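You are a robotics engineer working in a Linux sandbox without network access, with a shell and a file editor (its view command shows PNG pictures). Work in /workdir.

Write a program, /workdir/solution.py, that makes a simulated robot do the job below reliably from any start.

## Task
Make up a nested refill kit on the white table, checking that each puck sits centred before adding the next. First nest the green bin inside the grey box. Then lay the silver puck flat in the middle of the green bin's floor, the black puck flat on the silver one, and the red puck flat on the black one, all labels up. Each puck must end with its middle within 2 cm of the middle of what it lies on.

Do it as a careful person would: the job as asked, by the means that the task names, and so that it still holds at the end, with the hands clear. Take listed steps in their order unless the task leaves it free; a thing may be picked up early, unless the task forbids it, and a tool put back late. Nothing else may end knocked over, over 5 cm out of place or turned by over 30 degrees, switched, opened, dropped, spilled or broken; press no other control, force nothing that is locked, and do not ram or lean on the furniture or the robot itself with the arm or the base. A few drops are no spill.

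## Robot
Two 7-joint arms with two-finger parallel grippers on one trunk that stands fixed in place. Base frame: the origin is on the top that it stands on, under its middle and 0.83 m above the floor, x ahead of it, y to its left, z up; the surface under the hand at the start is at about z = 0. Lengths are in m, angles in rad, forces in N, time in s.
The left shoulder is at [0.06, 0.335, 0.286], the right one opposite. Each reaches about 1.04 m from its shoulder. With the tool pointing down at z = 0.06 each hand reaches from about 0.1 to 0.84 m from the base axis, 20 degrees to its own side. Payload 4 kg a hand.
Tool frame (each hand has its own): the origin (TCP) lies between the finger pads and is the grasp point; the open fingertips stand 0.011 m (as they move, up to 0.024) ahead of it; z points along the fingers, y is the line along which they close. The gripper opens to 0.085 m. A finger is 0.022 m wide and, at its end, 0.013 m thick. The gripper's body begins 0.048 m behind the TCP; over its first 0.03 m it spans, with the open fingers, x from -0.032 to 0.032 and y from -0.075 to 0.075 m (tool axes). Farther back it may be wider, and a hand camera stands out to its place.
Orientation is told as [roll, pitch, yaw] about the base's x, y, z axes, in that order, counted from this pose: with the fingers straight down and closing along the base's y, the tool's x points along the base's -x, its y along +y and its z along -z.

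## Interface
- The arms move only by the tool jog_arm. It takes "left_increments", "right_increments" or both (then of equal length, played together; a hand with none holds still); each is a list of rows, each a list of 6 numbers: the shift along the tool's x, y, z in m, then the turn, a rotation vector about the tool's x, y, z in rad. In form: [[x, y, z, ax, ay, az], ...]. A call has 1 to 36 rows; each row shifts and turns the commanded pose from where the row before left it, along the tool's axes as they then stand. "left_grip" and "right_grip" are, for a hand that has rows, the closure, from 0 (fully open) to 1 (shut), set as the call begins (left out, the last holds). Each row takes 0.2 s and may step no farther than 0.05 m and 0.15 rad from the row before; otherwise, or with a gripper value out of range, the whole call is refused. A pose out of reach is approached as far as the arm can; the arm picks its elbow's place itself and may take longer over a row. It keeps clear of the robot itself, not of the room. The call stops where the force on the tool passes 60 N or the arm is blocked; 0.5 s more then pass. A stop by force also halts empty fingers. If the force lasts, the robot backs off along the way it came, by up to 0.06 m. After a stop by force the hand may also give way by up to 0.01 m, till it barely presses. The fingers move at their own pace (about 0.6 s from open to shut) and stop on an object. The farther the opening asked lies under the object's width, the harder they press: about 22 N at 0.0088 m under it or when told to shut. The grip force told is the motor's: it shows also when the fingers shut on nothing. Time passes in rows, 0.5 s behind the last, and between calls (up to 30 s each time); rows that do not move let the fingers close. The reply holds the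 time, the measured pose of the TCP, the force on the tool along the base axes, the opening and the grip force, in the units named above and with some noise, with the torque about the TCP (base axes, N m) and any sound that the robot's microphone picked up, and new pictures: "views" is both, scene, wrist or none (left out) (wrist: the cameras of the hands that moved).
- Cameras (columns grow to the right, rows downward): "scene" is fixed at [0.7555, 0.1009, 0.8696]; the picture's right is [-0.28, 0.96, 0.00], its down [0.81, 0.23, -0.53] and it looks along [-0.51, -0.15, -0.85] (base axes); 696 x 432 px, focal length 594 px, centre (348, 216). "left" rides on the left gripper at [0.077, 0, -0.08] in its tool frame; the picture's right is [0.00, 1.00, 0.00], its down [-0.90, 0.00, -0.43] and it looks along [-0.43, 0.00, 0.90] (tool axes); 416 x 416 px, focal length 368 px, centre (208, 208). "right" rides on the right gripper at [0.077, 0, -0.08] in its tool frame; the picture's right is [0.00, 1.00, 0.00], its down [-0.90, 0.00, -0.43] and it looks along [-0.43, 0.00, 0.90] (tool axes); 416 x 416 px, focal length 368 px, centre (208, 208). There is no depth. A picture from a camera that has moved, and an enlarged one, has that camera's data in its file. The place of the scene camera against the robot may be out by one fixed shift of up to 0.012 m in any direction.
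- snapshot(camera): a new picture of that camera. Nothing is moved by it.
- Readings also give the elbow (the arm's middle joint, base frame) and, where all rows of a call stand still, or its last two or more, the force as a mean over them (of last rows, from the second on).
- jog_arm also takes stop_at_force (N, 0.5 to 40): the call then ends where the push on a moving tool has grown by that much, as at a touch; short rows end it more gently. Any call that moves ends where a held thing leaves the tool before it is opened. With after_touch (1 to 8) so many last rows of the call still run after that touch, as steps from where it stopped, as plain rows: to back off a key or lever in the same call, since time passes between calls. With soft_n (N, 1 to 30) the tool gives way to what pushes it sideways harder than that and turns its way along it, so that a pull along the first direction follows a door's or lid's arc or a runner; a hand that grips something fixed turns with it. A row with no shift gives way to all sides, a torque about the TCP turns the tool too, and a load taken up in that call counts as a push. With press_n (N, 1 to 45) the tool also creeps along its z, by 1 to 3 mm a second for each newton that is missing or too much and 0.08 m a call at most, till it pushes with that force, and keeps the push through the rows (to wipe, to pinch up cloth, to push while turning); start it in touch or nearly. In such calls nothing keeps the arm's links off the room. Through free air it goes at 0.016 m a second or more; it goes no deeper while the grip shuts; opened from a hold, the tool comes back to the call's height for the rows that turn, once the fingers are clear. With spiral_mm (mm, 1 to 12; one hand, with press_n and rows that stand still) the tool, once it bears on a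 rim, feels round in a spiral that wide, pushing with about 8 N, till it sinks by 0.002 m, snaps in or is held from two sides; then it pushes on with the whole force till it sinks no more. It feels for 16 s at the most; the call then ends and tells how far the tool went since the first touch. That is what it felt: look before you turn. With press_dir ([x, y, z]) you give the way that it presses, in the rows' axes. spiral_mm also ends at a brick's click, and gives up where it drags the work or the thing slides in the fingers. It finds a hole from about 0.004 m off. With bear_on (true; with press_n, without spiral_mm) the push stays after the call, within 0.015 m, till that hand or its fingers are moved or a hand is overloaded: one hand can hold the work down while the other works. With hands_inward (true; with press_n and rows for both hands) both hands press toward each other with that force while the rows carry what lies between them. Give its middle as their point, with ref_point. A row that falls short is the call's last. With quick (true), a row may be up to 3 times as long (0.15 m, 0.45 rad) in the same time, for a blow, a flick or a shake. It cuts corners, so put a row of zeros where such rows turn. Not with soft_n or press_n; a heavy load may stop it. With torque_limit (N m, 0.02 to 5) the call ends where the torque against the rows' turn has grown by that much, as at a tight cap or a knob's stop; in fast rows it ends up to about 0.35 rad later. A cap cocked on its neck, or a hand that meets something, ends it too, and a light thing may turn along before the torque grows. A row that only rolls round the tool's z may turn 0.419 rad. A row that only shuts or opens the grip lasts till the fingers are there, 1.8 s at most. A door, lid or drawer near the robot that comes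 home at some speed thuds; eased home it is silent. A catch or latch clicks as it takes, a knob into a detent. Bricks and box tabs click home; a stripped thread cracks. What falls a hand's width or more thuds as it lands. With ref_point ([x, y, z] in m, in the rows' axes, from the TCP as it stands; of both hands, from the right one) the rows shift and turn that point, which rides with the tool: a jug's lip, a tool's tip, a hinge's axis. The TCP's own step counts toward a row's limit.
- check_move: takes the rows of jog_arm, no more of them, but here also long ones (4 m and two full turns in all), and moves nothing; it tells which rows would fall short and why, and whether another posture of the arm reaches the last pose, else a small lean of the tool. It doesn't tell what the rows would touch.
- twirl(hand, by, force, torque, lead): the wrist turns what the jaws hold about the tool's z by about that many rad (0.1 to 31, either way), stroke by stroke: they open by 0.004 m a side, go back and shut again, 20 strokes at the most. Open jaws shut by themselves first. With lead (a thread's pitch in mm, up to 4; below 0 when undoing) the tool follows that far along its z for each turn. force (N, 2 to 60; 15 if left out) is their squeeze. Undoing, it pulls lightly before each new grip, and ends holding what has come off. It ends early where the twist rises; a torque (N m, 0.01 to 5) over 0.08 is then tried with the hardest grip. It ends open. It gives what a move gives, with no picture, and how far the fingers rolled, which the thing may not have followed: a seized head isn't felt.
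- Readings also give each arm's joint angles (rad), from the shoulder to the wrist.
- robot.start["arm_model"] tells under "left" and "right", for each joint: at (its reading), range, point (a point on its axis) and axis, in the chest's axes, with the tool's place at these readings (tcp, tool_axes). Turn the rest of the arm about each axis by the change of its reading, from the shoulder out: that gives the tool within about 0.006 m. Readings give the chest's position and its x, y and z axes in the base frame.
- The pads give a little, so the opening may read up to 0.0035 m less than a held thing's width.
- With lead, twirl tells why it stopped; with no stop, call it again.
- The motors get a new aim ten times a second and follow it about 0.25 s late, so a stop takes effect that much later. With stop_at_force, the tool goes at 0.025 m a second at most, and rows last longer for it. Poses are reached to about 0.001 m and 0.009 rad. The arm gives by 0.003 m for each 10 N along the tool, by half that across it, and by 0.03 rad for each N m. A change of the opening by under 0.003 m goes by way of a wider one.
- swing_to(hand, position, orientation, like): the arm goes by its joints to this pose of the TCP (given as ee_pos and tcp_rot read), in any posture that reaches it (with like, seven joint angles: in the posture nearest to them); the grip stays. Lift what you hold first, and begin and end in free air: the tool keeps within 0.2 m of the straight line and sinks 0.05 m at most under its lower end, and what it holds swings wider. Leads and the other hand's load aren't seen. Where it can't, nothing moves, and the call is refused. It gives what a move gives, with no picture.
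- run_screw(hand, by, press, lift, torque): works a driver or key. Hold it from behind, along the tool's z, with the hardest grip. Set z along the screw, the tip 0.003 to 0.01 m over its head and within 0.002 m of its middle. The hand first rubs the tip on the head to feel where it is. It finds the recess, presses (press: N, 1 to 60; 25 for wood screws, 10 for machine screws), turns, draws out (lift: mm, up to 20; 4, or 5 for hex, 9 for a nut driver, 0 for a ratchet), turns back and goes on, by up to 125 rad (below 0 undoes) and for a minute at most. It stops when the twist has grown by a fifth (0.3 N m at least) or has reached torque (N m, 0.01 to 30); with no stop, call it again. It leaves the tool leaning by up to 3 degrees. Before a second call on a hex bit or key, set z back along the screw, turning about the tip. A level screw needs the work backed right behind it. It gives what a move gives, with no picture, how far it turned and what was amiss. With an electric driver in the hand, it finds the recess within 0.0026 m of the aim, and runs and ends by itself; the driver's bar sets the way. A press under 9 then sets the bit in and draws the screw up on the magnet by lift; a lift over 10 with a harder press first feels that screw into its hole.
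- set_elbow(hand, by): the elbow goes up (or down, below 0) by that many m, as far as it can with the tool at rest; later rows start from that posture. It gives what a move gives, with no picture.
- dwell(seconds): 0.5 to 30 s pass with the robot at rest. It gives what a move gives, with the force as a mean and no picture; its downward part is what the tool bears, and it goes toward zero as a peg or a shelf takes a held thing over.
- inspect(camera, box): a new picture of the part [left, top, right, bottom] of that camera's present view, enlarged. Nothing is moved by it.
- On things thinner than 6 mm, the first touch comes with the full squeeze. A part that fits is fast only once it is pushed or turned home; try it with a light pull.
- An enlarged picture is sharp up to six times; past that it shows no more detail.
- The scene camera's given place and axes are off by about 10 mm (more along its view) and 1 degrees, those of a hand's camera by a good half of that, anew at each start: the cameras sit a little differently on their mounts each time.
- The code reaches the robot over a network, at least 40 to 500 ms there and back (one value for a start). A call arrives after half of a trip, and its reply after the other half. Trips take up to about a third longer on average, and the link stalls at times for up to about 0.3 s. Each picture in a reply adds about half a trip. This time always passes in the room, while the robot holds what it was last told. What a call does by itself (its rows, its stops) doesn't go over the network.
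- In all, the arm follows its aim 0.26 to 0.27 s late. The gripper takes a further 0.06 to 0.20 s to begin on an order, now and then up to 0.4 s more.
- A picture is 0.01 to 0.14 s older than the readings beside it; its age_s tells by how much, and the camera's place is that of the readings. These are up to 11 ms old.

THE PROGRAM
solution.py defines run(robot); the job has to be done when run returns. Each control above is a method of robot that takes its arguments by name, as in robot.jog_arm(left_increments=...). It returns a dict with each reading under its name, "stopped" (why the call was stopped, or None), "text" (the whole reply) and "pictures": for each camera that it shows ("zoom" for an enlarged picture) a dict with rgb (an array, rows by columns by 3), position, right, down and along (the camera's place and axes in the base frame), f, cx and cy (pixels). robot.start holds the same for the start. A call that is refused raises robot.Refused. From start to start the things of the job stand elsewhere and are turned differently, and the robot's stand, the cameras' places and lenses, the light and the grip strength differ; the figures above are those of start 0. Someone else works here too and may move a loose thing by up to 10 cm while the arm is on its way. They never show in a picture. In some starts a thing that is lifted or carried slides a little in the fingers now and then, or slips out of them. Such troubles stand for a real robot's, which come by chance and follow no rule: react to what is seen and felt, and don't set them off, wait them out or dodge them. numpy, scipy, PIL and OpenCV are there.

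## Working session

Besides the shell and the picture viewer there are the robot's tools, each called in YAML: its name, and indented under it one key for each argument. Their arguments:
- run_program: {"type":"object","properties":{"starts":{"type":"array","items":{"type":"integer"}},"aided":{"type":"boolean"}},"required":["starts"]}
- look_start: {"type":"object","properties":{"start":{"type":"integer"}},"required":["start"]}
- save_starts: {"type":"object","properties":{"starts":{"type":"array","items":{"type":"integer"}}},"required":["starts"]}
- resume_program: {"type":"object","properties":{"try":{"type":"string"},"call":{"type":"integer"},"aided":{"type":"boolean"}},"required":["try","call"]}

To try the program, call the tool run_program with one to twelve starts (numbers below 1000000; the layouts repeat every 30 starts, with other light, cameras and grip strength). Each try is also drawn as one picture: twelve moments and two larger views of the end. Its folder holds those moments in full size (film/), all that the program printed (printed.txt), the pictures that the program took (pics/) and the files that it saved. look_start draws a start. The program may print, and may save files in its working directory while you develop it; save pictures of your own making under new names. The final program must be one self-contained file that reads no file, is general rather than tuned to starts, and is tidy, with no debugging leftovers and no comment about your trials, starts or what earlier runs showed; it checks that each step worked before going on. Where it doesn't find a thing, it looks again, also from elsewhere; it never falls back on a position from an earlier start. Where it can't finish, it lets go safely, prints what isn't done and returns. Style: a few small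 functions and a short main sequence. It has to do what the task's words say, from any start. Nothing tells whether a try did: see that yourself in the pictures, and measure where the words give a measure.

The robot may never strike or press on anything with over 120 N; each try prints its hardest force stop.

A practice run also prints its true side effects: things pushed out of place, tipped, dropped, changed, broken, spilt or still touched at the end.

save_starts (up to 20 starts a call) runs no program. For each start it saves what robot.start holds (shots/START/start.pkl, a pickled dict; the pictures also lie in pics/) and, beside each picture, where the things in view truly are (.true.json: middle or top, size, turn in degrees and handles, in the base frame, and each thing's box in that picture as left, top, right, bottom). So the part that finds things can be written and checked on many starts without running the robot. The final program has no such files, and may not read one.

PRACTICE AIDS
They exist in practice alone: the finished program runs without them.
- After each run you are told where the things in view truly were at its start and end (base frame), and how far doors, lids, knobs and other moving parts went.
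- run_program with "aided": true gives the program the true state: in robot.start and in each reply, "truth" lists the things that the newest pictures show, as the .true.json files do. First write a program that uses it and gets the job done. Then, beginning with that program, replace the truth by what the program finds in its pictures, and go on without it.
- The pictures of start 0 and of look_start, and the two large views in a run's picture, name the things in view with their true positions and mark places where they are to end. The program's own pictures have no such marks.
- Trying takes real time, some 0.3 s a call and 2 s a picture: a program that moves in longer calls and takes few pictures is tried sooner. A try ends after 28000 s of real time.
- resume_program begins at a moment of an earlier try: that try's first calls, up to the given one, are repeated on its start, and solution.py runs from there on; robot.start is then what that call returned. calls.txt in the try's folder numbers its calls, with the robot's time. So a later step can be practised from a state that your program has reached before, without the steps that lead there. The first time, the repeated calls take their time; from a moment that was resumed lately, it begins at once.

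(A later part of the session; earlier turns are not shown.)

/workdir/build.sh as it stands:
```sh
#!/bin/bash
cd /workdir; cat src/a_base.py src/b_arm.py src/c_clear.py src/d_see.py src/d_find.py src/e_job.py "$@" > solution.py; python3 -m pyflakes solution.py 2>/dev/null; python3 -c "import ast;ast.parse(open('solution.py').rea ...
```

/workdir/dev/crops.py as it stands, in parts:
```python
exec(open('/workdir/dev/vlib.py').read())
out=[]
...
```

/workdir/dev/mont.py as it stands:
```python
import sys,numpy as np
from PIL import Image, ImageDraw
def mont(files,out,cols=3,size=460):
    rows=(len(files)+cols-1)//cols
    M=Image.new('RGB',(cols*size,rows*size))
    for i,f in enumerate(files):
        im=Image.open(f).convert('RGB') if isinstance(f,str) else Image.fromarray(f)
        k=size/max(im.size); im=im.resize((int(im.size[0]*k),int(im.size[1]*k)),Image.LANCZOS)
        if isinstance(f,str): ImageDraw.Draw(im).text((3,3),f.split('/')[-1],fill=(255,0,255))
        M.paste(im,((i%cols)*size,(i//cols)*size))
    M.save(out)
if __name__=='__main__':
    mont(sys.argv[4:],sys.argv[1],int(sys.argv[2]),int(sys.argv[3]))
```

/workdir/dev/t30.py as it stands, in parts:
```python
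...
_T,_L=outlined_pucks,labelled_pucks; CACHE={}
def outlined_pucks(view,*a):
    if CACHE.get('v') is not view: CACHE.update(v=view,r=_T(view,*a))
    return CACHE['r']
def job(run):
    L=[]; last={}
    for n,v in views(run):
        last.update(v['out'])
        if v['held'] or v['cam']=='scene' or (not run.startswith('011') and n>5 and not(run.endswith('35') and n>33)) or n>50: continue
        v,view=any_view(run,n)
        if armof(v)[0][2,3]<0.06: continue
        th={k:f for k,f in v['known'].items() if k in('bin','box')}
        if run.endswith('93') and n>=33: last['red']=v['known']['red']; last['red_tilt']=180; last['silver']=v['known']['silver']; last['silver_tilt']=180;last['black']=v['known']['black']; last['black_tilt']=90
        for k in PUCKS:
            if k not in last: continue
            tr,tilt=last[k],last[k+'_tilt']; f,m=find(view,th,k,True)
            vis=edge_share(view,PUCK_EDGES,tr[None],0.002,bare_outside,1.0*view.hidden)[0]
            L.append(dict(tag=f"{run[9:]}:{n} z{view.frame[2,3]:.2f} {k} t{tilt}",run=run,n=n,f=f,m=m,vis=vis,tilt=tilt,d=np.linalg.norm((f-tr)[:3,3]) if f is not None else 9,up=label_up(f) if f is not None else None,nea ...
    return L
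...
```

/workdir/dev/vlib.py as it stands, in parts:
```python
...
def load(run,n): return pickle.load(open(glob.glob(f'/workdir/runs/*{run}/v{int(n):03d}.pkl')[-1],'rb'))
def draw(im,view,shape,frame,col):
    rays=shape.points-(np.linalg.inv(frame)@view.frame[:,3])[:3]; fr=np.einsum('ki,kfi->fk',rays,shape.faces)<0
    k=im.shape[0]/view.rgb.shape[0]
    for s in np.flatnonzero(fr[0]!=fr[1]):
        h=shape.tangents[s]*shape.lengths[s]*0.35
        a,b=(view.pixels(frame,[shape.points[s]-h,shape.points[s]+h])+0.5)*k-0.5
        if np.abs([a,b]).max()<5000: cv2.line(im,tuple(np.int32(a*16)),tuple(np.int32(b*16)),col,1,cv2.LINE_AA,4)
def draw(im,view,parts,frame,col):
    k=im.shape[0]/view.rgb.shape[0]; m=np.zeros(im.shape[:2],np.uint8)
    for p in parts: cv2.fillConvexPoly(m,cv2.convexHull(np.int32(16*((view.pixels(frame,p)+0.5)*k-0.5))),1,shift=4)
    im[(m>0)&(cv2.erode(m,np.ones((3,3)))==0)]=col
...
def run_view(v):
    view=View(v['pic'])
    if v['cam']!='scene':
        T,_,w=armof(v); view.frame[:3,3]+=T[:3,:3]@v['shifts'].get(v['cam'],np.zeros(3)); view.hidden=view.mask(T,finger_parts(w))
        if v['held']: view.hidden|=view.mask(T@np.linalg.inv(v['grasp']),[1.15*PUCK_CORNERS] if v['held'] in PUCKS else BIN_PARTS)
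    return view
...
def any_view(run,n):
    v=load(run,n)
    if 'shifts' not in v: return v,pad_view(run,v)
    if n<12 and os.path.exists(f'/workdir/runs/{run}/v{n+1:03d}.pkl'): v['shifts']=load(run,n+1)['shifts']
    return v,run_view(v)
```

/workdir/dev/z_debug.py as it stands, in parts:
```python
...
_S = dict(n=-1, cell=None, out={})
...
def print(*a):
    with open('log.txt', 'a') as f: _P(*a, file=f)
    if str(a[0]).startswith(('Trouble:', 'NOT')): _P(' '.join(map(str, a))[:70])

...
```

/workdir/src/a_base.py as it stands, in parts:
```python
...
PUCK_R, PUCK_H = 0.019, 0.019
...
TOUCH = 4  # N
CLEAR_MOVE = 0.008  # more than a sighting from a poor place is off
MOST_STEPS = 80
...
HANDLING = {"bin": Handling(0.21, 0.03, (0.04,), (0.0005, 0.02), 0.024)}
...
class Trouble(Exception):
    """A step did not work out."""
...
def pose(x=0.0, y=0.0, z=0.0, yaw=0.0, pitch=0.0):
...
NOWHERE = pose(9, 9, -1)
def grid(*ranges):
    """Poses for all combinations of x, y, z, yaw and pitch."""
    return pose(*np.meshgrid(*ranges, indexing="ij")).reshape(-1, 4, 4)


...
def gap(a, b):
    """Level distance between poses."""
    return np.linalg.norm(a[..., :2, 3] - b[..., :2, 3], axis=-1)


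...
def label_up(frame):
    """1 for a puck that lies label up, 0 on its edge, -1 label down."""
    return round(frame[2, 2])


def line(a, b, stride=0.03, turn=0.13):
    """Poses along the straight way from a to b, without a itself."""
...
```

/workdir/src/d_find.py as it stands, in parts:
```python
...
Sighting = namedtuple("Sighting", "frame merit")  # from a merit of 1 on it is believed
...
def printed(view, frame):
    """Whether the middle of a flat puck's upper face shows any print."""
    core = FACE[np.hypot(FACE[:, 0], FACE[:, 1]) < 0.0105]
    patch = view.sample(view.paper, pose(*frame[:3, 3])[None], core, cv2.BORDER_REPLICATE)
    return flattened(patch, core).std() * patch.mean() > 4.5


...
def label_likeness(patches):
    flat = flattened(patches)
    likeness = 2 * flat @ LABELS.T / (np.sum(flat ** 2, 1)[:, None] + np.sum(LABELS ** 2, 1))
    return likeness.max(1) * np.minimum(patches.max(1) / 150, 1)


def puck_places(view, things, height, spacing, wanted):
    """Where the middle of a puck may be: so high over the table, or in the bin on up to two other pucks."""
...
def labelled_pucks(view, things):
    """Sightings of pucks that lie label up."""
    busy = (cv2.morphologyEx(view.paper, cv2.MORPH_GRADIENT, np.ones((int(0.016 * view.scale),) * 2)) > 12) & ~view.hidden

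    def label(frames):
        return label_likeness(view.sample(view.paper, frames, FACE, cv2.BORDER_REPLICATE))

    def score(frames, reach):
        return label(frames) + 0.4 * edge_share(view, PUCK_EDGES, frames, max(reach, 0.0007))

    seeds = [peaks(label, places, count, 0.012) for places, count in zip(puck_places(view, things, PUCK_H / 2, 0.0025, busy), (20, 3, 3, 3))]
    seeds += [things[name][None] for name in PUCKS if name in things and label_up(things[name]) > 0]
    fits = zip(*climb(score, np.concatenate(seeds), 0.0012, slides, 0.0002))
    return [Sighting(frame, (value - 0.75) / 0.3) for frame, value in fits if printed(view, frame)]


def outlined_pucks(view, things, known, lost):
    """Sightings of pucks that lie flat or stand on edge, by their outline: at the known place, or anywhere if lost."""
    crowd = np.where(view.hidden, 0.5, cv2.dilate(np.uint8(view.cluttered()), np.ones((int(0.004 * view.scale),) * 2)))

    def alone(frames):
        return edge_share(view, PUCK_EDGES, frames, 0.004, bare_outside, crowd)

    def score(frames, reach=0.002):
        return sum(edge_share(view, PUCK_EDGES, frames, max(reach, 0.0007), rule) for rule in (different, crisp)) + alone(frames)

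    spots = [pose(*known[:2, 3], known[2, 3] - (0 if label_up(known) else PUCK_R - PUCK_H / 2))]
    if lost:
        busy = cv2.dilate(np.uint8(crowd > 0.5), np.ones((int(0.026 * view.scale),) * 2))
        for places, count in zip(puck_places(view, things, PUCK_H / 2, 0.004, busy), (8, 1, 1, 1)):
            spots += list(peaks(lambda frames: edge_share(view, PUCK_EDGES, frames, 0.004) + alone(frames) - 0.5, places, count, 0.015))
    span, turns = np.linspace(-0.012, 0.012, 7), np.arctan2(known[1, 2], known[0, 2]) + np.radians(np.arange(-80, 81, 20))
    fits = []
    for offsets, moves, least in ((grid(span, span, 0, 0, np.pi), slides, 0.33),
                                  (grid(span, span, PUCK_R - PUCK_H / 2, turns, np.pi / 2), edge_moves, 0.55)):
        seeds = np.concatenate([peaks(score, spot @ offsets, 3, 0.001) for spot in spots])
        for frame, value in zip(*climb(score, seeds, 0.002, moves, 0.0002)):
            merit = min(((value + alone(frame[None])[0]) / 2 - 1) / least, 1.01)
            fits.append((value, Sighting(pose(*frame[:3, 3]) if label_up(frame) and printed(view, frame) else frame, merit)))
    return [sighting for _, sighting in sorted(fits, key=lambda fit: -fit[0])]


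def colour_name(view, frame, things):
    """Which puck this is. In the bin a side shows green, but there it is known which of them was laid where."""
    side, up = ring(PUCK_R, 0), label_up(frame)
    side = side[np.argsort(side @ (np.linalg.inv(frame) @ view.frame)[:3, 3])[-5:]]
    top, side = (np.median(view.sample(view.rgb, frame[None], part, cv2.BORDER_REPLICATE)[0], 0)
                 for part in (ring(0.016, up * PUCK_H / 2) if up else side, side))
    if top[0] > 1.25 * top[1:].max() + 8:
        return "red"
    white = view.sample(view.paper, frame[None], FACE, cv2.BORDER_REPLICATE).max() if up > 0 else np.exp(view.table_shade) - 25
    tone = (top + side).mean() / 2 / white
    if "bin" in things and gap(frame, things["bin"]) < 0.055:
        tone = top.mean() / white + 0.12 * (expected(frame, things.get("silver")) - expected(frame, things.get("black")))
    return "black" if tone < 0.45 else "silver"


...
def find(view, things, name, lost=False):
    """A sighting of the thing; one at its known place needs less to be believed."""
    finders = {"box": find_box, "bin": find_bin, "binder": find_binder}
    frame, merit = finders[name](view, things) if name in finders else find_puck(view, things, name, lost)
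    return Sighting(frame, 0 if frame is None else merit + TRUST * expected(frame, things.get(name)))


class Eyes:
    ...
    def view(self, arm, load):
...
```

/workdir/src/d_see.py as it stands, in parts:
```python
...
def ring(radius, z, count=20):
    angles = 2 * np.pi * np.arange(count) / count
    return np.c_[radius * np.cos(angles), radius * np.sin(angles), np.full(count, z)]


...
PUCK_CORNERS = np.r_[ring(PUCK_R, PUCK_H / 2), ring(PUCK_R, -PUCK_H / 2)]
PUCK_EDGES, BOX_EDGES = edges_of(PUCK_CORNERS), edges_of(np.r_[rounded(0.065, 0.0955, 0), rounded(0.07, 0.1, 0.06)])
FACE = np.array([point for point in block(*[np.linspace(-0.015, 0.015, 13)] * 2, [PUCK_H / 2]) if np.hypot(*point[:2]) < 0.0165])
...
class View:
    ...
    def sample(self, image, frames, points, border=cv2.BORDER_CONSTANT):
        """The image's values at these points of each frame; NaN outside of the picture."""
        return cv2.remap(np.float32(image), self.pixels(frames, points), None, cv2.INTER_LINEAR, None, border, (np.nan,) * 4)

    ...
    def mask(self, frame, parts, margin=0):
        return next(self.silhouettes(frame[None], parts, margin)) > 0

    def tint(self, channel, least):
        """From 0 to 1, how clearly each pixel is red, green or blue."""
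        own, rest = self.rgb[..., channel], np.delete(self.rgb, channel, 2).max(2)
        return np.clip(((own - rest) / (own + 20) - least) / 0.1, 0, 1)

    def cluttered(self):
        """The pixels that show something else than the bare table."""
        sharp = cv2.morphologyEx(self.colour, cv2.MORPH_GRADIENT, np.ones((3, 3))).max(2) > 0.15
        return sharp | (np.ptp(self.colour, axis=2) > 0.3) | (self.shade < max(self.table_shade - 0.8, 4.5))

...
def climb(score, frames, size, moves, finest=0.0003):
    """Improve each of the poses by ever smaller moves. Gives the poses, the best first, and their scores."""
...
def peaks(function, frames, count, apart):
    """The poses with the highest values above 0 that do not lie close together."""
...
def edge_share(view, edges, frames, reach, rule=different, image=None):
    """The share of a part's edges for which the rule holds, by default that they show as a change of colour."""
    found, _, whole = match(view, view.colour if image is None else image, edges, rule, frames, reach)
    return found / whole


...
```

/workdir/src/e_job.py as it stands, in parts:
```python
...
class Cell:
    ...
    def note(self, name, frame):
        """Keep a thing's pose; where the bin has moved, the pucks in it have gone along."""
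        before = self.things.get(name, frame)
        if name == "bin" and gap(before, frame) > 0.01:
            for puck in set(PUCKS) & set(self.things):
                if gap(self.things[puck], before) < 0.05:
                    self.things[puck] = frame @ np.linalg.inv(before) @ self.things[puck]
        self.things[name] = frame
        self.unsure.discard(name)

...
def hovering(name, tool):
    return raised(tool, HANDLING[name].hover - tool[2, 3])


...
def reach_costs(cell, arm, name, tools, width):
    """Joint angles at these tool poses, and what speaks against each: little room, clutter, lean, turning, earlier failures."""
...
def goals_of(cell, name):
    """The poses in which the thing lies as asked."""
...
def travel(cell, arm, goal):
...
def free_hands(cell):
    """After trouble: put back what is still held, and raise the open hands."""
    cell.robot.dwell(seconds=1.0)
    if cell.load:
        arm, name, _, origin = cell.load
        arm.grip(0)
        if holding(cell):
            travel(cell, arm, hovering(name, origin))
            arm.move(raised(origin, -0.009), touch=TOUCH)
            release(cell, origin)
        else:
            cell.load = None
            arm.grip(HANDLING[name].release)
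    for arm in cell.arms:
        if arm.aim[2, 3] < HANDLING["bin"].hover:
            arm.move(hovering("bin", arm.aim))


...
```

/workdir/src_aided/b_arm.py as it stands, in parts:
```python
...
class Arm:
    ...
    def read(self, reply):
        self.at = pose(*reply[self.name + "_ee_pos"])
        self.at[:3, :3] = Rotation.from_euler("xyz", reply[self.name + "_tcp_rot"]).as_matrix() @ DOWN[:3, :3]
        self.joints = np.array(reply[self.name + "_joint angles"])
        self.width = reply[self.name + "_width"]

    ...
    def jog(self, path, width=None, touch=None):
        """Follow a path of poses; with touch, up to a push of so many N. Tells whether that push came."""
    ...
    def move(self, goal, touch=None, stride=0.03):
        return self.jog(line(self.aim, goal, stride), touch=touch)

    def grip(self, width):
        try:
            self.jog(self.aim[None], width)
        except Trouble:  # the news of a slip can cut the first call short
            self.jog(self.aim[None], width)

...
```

View /workdir/dev/m.png

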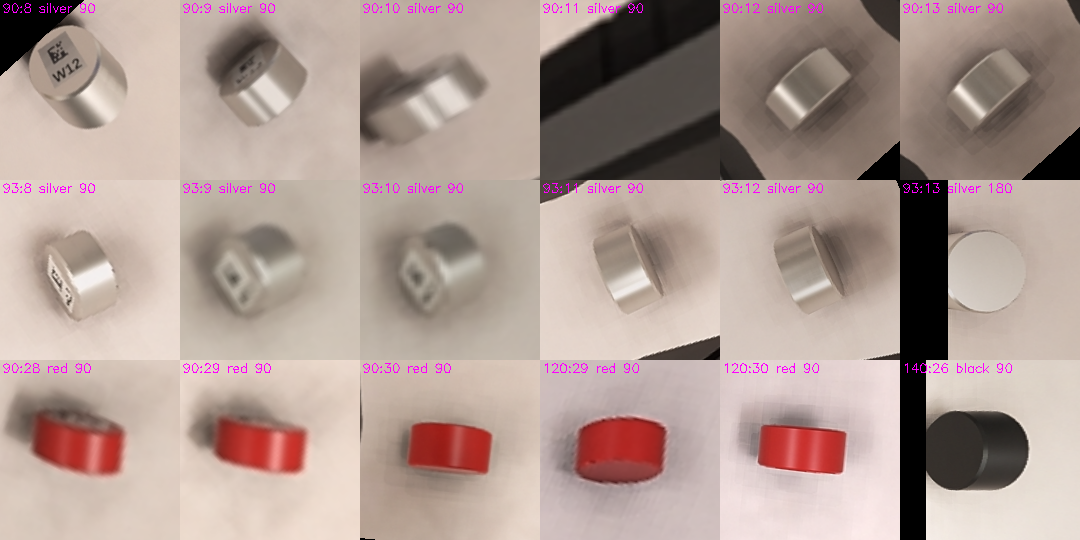

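```bash
cd /workdir && cat dev/show.py; python3 - <<'EOF'
exec(open('/workdir/dev/vlib.py').read())
out=[]
for run,n,name in (('start149',19,'silver'),('start155',23,'red'),('start134',23,'silver')):
    v=load(run,n); view=run_view(v); im=v['pic']['rgb'].copy()
    s=find(view,v['known'],name); draw(im,view,[PUCK_CORNERS],s.frame,(255,0,255)); out.append(im)
    L=labelled_pucks(view,v['known'])[:4]; t=v['out'][name]
    print(run,[(np.round((x.frame-t)[:3,3]*1000),round(x.merit,2)) for x in L], label_likeness(view.sample(view.paper,t[None],FACE)),edge_share(view,PUCK_EDGES,np.array([t,s.frame]),0.001))
cv2.imwrite('/workdir/dev/m.png',np.hstack(out)[...,::-1])
EOF
```

```text
import sys,pickle; sys.path.insert(0,'/workdir/dev')
from mont import *
d=sys.argv[1]; ims=[]
for a in sys.argv[4:]:
    dd,n=(a.split(':') if ':' in a else (d,a))
    import glob
    v=pickle.load(open(glob.glob(f'/workdir/runs/*{dd}/v{int(n):03d}.pkl')[-1],'rb')); im=Image.fromarray(v['pic']['rgb']); ImageDraw.Draw(im).text((3,3),f"{dd}:{n} {v['cam']}",fill=(255,0,255)); ims.append(np.array(im))
mont(ims,'/workdir/dev/m.png',int(sys.argv[2]),int(sys.argv[3]))
start149 [(array([-8., -2., 38.]), np.float64(0.74)), (array([-11.,   3.,  19.]), np.float64(0.64)), (array([-7.,  5.,  0.]), np.float64(0.63)), (array([-15.,   2.,  38.]), np.float64(0.61))] [0.7956] [0.9818 0.6476]
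start155 [(array([-7., -5.,  0.]), np.float64(1.9)), (array([32., 60.,  0.]), np.float64(-0.13)), (array([-177.,  -11.,    0.]), np.float64(-0.14)), (array([-26.,  20.,   0.]), np.float64(-0.21))] [0.1978] [0.2363 0.9102]
start134 [(array([-2., 10., 19.]), np.float64(0.89)), (array([ 2., 15., 38.]), np.float64(0.83)), (array([-4.,  6.,  0.]), np.float64(0.74)), (array([-4.,  6.,  0.]), np.float64(0.74))] [0.3873] [0.7829 0.3943]
```

View /workdir/dev/m.png

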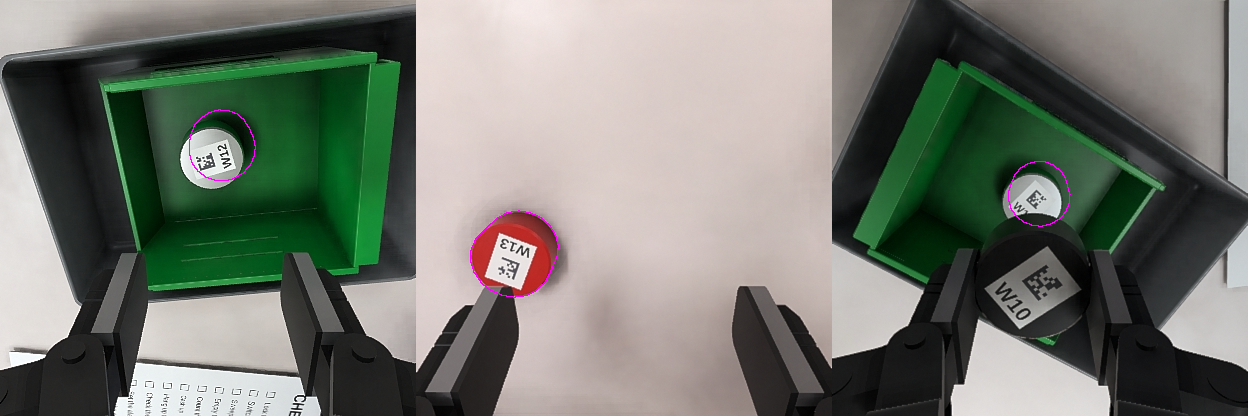

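```bash
cd /workdir && python3 - <<'EOF'
p='src/d_find.py'; s=open(p).read()
s=s.replace('''    seeds = [peaks(label, places, count, 0.012) for places, count in zip(puck_places(view, things, PUCK_H / 2, 0.0025, busy), (20, 3, 3, 3))]
''','''    levels = zip(puck_places(view, things, PUCK_H / 2, 0.0025, busy), (60, 10, 10, 10))
    seeds = [peaks(label, places, count, 0.005) for places, count in levels]
''')
open(p,'w').write(s)
p='src/a_base.py'; s=open(p).read()
s=s.replace('CLEAR_MOVE = 0.008','CLEAR_MOVE = 0.01')
open(p,'w').write(s)
p='src/e_job.py'; s=open(p).read()
s=s.replace('gap(before, frame) > 0.01:','gap(before, frame) >= CLEAR_MOVE:')
open(p,'w').write(s)
EOF
cat > dev/t34.py <<'EOF'
exec(open('/workdir/dev/vlib.py').read())
import inspect
src=open('/workdir/src/d_find.py').read(); src=src[src.index('def outlined_pucks'):src.index('def colour_name')]
exec(src.replace("merit = min(((value + alone(frame[None])[0]) / 2 - 1) / least, 1.01)","merit = (round(float(value),2),round(float(alone(frame[None])[0]),2),round(float(((value + alone(frame[None])[0]) / 2 - 1) / least),2))"))
for a in "90:8 90:9 90:10 90:12 90:13 93:8 93:9 93:10 93:11 93:12".split()+['90:28','90:29']:
    run,n=a.split(':'); v,view=any_view('start'+run,int(n)); t=v['out']['silver' if int(n)<20 else 'red']
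    th={k:f for k,f in v['known'].items() if k in('bin','box')}
    S=outlined_pucks(view,th,NOWHERE,True); seen=set(); L=[]
    for x in S:
        k=(gap(x.frame,t)<0.025,abs(label_up(x.frame)))
        if k not in seen: seen.add(k); L.append(f"{'T' if k[0] else 'ghost'} u{label_up(x.frame)} d{1000*gap(x.frame,t):.0f} {x.merit}")
    print(a,f"z{view.frame[2,3]:.2f}",' | '.join(L))
EOF
export OMP_NUM_THREADS=1 OPENBLAS_NUM_THREADS=1; python3 dev/t34.py;  cut -c1-250 dev/mock_c.txt dev/mock_d.txt | grep -E "FAIL|CRASH|\['|\(-"
```

```text
90:8 z0.16 T u0 d2 (1.88, 0.67, 0.5) | T u1 d8 (1.25, 0.67, -0.12) | ghost u0 d33 (1.15, 0.95, 0.1) | ghost u1 d29 (0.91, 0.78, -0.46)
90:9 z0.32 T u0 d2 (2.39, 0.71, 1.0) | T u1 d4 (1.84, 0.98, 1.25) | ghost u0 d146 (1.61, 0.71, 0.29) | ghost u1 d118 (1.41, 0.77, 0.26)
90:10 z0.50 ghost u1 d437 (2.32, 0.59, 1.38) | T u0 d12 (2.09, 0.51, 0.55) | ghost u0 d443 (1.92, 0.58, 0.45) | T u1 d22 (1.57, 0.72, 0.44)
90:12 z0.26 T u0 d2 (2.15, 0.9, 0.96) | ghost u0 d111 (1.59, 0.65, 0.22) | T u1 d1 (1.53, 1.0, 0.8) | ghost u1 d116 (1.18, 0.63, -0.28)
90:13 z0.21 T u0 d1 (1.95, 0.8, 0.69) | T u1 d2 (1.64, 1.0, 0.97) | ghost u0 d39 (1.38, 0.93, 0.28) | ghost u-1 d33 (0.89, 0.94, -0.26)
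93:8 z0.34 T u0 d2 (1.93, 1.0, 0.85) | ghost u0 d147 (1.76, 0.66, 0.39) | T u1 d1 (1.63, 1.0, 0.95) | ghost u1 d137 (1.55, 0.47, 0.03)
93:9 z0.52 ghost u1 d261 (2.43, 0.95, 2.09) | ghost u0 d261 (2.34, 0.58, 0.83) | T u0 d1 (1.91, 0.87, 0.71) | T u1 d3 (1.74, 0.96, 1.06)
93:10 z0.52 ghost u0 d259 (2.41, 0.51, 0.84) | ghost u1 d260 (2.4, 0.95, 2.05) | T u0 d2 (1.97, 1.0, 0.88) | T u1 d5 (1.61, 1.0, 0.92)
93:11 z0.27 ghost u1 d269 (2.74, 1.0, 2.64) | ghost u0 d256 (2.11, 0.97, 0.98) | T u0 d2 (1.89, 0.83, 0.65) | T u1 d11 (1.04, 0.83, -0.19)
93:12 z0.22 T u0 d3 (1.75, 1.0, 0.68) | ghost u0 d68 (1.45, 0.85, 0.27) | T u1 d15 (1.29, 0.94, 0.35) | ghost u1 d70 (1.28, 0.78, 0.08)
90:28 z0.50 T u0 d2 (2.44, 0.65, 0.99) | ghost u0 d131 (1.84, 0.48, 0.29) | T u1 d10 (1.5, 0.81, 0.48) | ghost u1 d133 (1.44, 0.36, -0.3)
90:29 z0.50 T u0 d2 (2.23, 0.7, 0.84) | ghost u0 d221 (2.21, 0.51, 0.65) | ghost u1 d179 (1.58, 0.68, 0.39) | T u1 d8 (1.52, 0.82, 0.51)
10 None  ok T=258 cpu=205 (-0.021, 'mast right jog t=163') bin:r/0.7/p0 silver:r/2.3/p0 black:r/3.5/p50 black:r/0.2/p0 black:r/3.2/p50 black:r/2.9/p-8 red:r/1.3/p-8 
18 None  ok T=252 cpu=81 (-0.003, 'mast left jog t=113') bin:r/1.5/p24 silver:l/2.8/p50 silver:l/2.7/p50 silver:l/2.5/p0 black:l/4.3/p-24 red:r/1.6/p8 
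20 None  ok T=232 cpu=77 (-0.009, 'mast left jog t=147') bin:r/1.2/p16 silver:r/2.5/p0 black:l/3.3/p-8 red:l/2.8/p50 red:l/2.8/p50 red:l/1.3/p-8 
11 None  FAIL T=162 cpu=18 (0.016, 'cross screwdriver left jog t=73') bin:l/0.6/p0 silver:l/2.9/p8 black:l/4.7/p-32 ['Trouble: the red lies where no hand can take it']
15 None  ok T=259 cpu=23 (-0.045, 'mast left jog t=118') bin:l/0.8/p0 silver:r/0.2/p0 silver:l/3.2/p50 silver:r/2.6/p0 black:r/3.0/p-8 red:r/1.7/p-16 
17 None  FAIL T=154 cpu=22 (0.002, 'mast left jog t=109') bin:r/0.9/p0 silver:l/2.6/p0 black:l/3.9/p8 ['Trouble: the red lies where no hand can take it']
19 None  ok T=241 cpu=20 (-0.035, 'mast left jog t=130') bin:l/1.1/p-16 silver:l/2.8/p8 black:l/0.2/p0 black:l/3.1/p50 black:l/3.2/p-8 red:r/1.9/p-16 
```

```bash
cd /workdir && python3 - <<'EOF'
p='src/d_find.py'; s=open(p).read()
old=s[s.index("    fits = []\n    for offsets, moves, least in"):s.index("def colour_name(")]
new='''    flat, on_edge = grid(span, span, 0, 0, np.pi), grid(span, span, PUCK_R - PUCK_H / 2, turns, np.pi / 2)
    fits = []
    for offsets, moves in ((flat, slides), (on_edge, edge_moves)):
        seeds = np.concatenate([peaks(score, spot @ offsets, 3, 0.001) for spot in spots])
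        fits += zip(*climb(score, seeds, 0.002, moves, 0.0002))
    return [Sighting(pose(*frame[:3, 3]) if label_up(frame) and printed(view, frame) else frame,
                     min((value + alone(frame[None])[0] - 2) / 0.66, 1.01))
            for frame, value in sorted(fits, key=lambda fit: -fit[1])]


'''
s=s.replace(old,new)
open(p,'w').write(s)
EOF
sed -i "s/d{r\['d'\]\*1000:.0f}\" for r in A)/d{r['d']*1000:.0f}\"+('' if r['f'] is None else str(np.round(r['f'][:3,3],2))) for r in A)/" dev/t30.py
export OMP_NUM_THREADS=1 OPENBLAS_NUM_THREADS=1; python3 dev/t30.py | cut -c1-1500
```

```text
0 67 ok 65
  attitude 90:20 z0.16 red t0 u-1 d2[ 0.31 -0.4   0.01]
  missed 35:34 z0.21 red t0 uNone d9000
90 36 ok 33
  attitude 90:29 z0.50 red t90 u1 d15[ 0.37 -0.44  0.01]
  missed 93:21 z0.52 black t90 uNone d9000 | 93:35 z0.52 black t90 uNone d9000
180 36 ok 32
  attitude 
  missed 90:44 z0.16 silver t180 uNone d9000
ghosts 90:3 z0.50 silver t0 u0 d405[0.57 0.29 0.02] | 90:33 z0.32 black t90 u0 d423[ 0.5  -0.49  0.02] | 90:34 z0.50 black t90 u0 d329[ 0.56 -0.34  0.02] | 93:3 z0.52 black t0 u0 d320[0.31 0.22 0.02] | 93:21 z0.52 silver t180 u1 d182[0.4  0.01 0.01] | 93:25 z0.27 silver t180 u0 d406[-0.02 -0.31  0.02] | 93:35 z0.52 silver t180 u1 d181[0.4  0.01 0.01] | 93:36 z0.52 red t180 u1 d314[ 0.56 -0.37  0.01] | 35:39 z0.28 silver t0 u0 d312[ 0.06 -0.29  0.02] | 60:5 z0.33 silver t0 u0 d466[0.12 0.08 0.02] | 104:1 z0.51 black t0 u0 d638[ 0.56 -0.36  0.02] | 104:3 z0.51 black t0 u0 d342[0.36 0.28 0.02]
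```

```bash
cd /workdir && python3 - <<'EOF'
p='src/d_find.py'; s=open(p).read()
old=s[s.index("def outlined_pucks("):s.index("def colour_name(")]
new='''def outlined_pucks(view, things, known, lost):
    """Sightings of pucks that lie flat or stand on edge, by their outline: at the known place, or anywhere if lost."""
    green = view.tint(1, 0.08)
    crowd = cv2.dilate(np.uint8(view.cluttered() & (green < 0.5) & ~view.hidden), np.ones((int(0.004 * view.scale),) * 2))
    _, blobs, sizes, _ = cv2.connectedComponentsWithStats(crowd)
    bulky = crowd * (sizes[blobs, 2:4].max(-1) > 0.1 * view.scale)
    crowd = np.where(view.hidden, 0.5, crowd)

    def alone(frames):
        hollow = view.sample(green, pose(*frames[:, :3, 3].T), ring(0.008, 0.01), cv2.BORDER_REPLICATE).mean(1)
        return edge_share(view, PUCK_EDGES, frames, 0.004, bare_outside, crowd) - hollow

    def score(frames, reach=0.002):
        return sum(edge_share(view, PUCK_EDGES, frames, max(reach, 0.0007), rule) for rule in (different, crisp)) + alone(frames)

    def sighting(frame, value):
        doubtful = not label_up(frame) and bulky[view.mask(frame, [PUCK_CORNERS])].any()
        merit = min((value + alone(frame[None])[0] - 2) / (1.1 if doubtful else 0.66), 1.01)
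        return Sighting(pose(*frame[:3, 3]) if label_up(frame) and printed(view, frame) else frame, merit)

    spots = [pose(*known[:2, 3], known[2, 3] - (0 if label_up(known) else PUCK_R - PUCK_H / 2))]
    if lost:
        busy = cv2.dilate(np.uint8(crowd > 0.5), np.ones((int(0.026 * view.scale),) * 2))
        for places, count in zip(puck_places(view, things, PUCK_H / 2, 0.004, busy), (8, 3, 1, 1)):
            spots += list(peaks(lambda frames: edge_share(view, PUCK_EDGES, frames, 0.004) + alone(frames) - 0.5, places, count, 0.015))
    span, turns = np.linspace(-0.012, 0.012, 7), np.arctan2(known[1, 2], known[0, 2]) + np.radians(np.arange(-80, 81, 20))
    flat, on_edge = grid(span, span, 0, 0, np.pi), grid(span, span, PUCK_R - PUCK_H / 2, turns, np.pi / 2)
    fits = []
    for offsets, moves in ((flat, slides), (on_edge, edge_moves)):
        seeds = np.concatenate([peaks(score, spot @ offsets, 3, 0.001) for spot in spots])
        fits += zip(*climb(score, seeds, 0.002, moves, 0.0002))
    return [sighting(*fit) for fit in sorted(fits, key=lambda fit: -fit[1])]


'''
s=s.replace(old,new)
open(p,'w').write(s)
p='src/e_job.py'; s=open(p).read()
s=s.replace('''        else:
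            cell.load = None
            arm.grip(HANDLING[name].release)
''','''        else:
            cell.load = None
            cell.things[name] = pose(*(arm.at - origin)[:2, 3]) @ cell.things[name]  # it fell under the hand
            arm.grip(HANDLING[name].release)
''')
open(p,'w').write(s)
EOF
cat > dev/z_drop.py <<'EOF'

# harness: drop one thing over the box
import os as _os
_rng = np.random.default_rng(); _S['victim'] = VICTIMS[_rng.integers(len(VICTIMS))]
_set_down = set_down
def set_down(cell, stopovers):
    arm, name, grasp, _ = cell.load
    if name == _S['victim'] and stopovers is None and not _S.get('dropped'):
        _S['dropped'] = True
        tools = goals_of(cell, name) @ grasp; tool = hovering(name, tools[reach_costs(cell, arm, name, tools, 0.045)[1].argmin()])
        off = _rng.uniform(-SPREAD, SPREAD, 2); travel(cell, arm, tool)
        goal = pose(*off) @ tool @ pose(pitch=_rng.uniform(-0.25, 0.25))
        arm.move(goal); arm.jog(line(goal, pose(*_rng.uniform(-0.04, 0.04, 2)) @ goal, 0.012), 0.06)
        raise Trouble(f"dropped {name} {np.round(off, 3)}")
    _set_down(cell, stopovers)
PATIENCE = 2
EOF
printf '\nVICTIMS, SPREAD = PUCKS, 0.035\n' > dev/z_cfg.py; ./build.sh dev/z_debug.py dev/z_cfg.py dev/z_drop.py
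export OMP_NUM_THREADS=1 OPENBLAS_NUM_THREADS=1; python3 dev/t30.py | cut -c1-1500
```

```text
 1302  7745 63162 solution.py
0 67 ok 65
  attitude 90:20 z0.16 red t0 u-1 d2[ 0.31 -0.4   0.01]
  missed 35:34 z0.21 red t0 uNone d9000
90 36 ok 33
  attitude 90:29 z0.50 red t90 u1 d15[ 0.37 -0.44  0.01]
  missed 93:21 z0.52 black t90 uNone d9000 | 93:35 z0.52 black t90 uNone d9000
180 36 ok 32
  attitude 
  missed 90:44 z0.16 silver t180 uNone d9000
ghosts 90:33 z0.32 black t90 u0 d423[ 0.5  -0.49  0.02] | 90:34 z0.50 black t90 u0 d329[ 0.56 -0.34  0.02] | 93:21 z0.52 silver t180 u1 d182[0.4  0.01 0.01] | 93:35 z0.52 silver t180 u1 d181[0.4  0.01 0.01] | 93:36 z0.52 red t180 u1 d314[ 0.56 -0.37  0.01] | 35:39 z0.28 silver t0 u0 d312[ 0.06 -0.29  0.02] | 60:5 z0.33 silver t0 u0 d391[0.35 0.22 0.04] | 96:2 z0.52 black t0 u0 d433[0.22 0.35 0.02] | 96:3 z0.52 silver t0 u0 d520[0.16 0.33 0.02] | 104:1 z0.51 black t0 u0 d638[ 0.56 -0.36  0.02]
```

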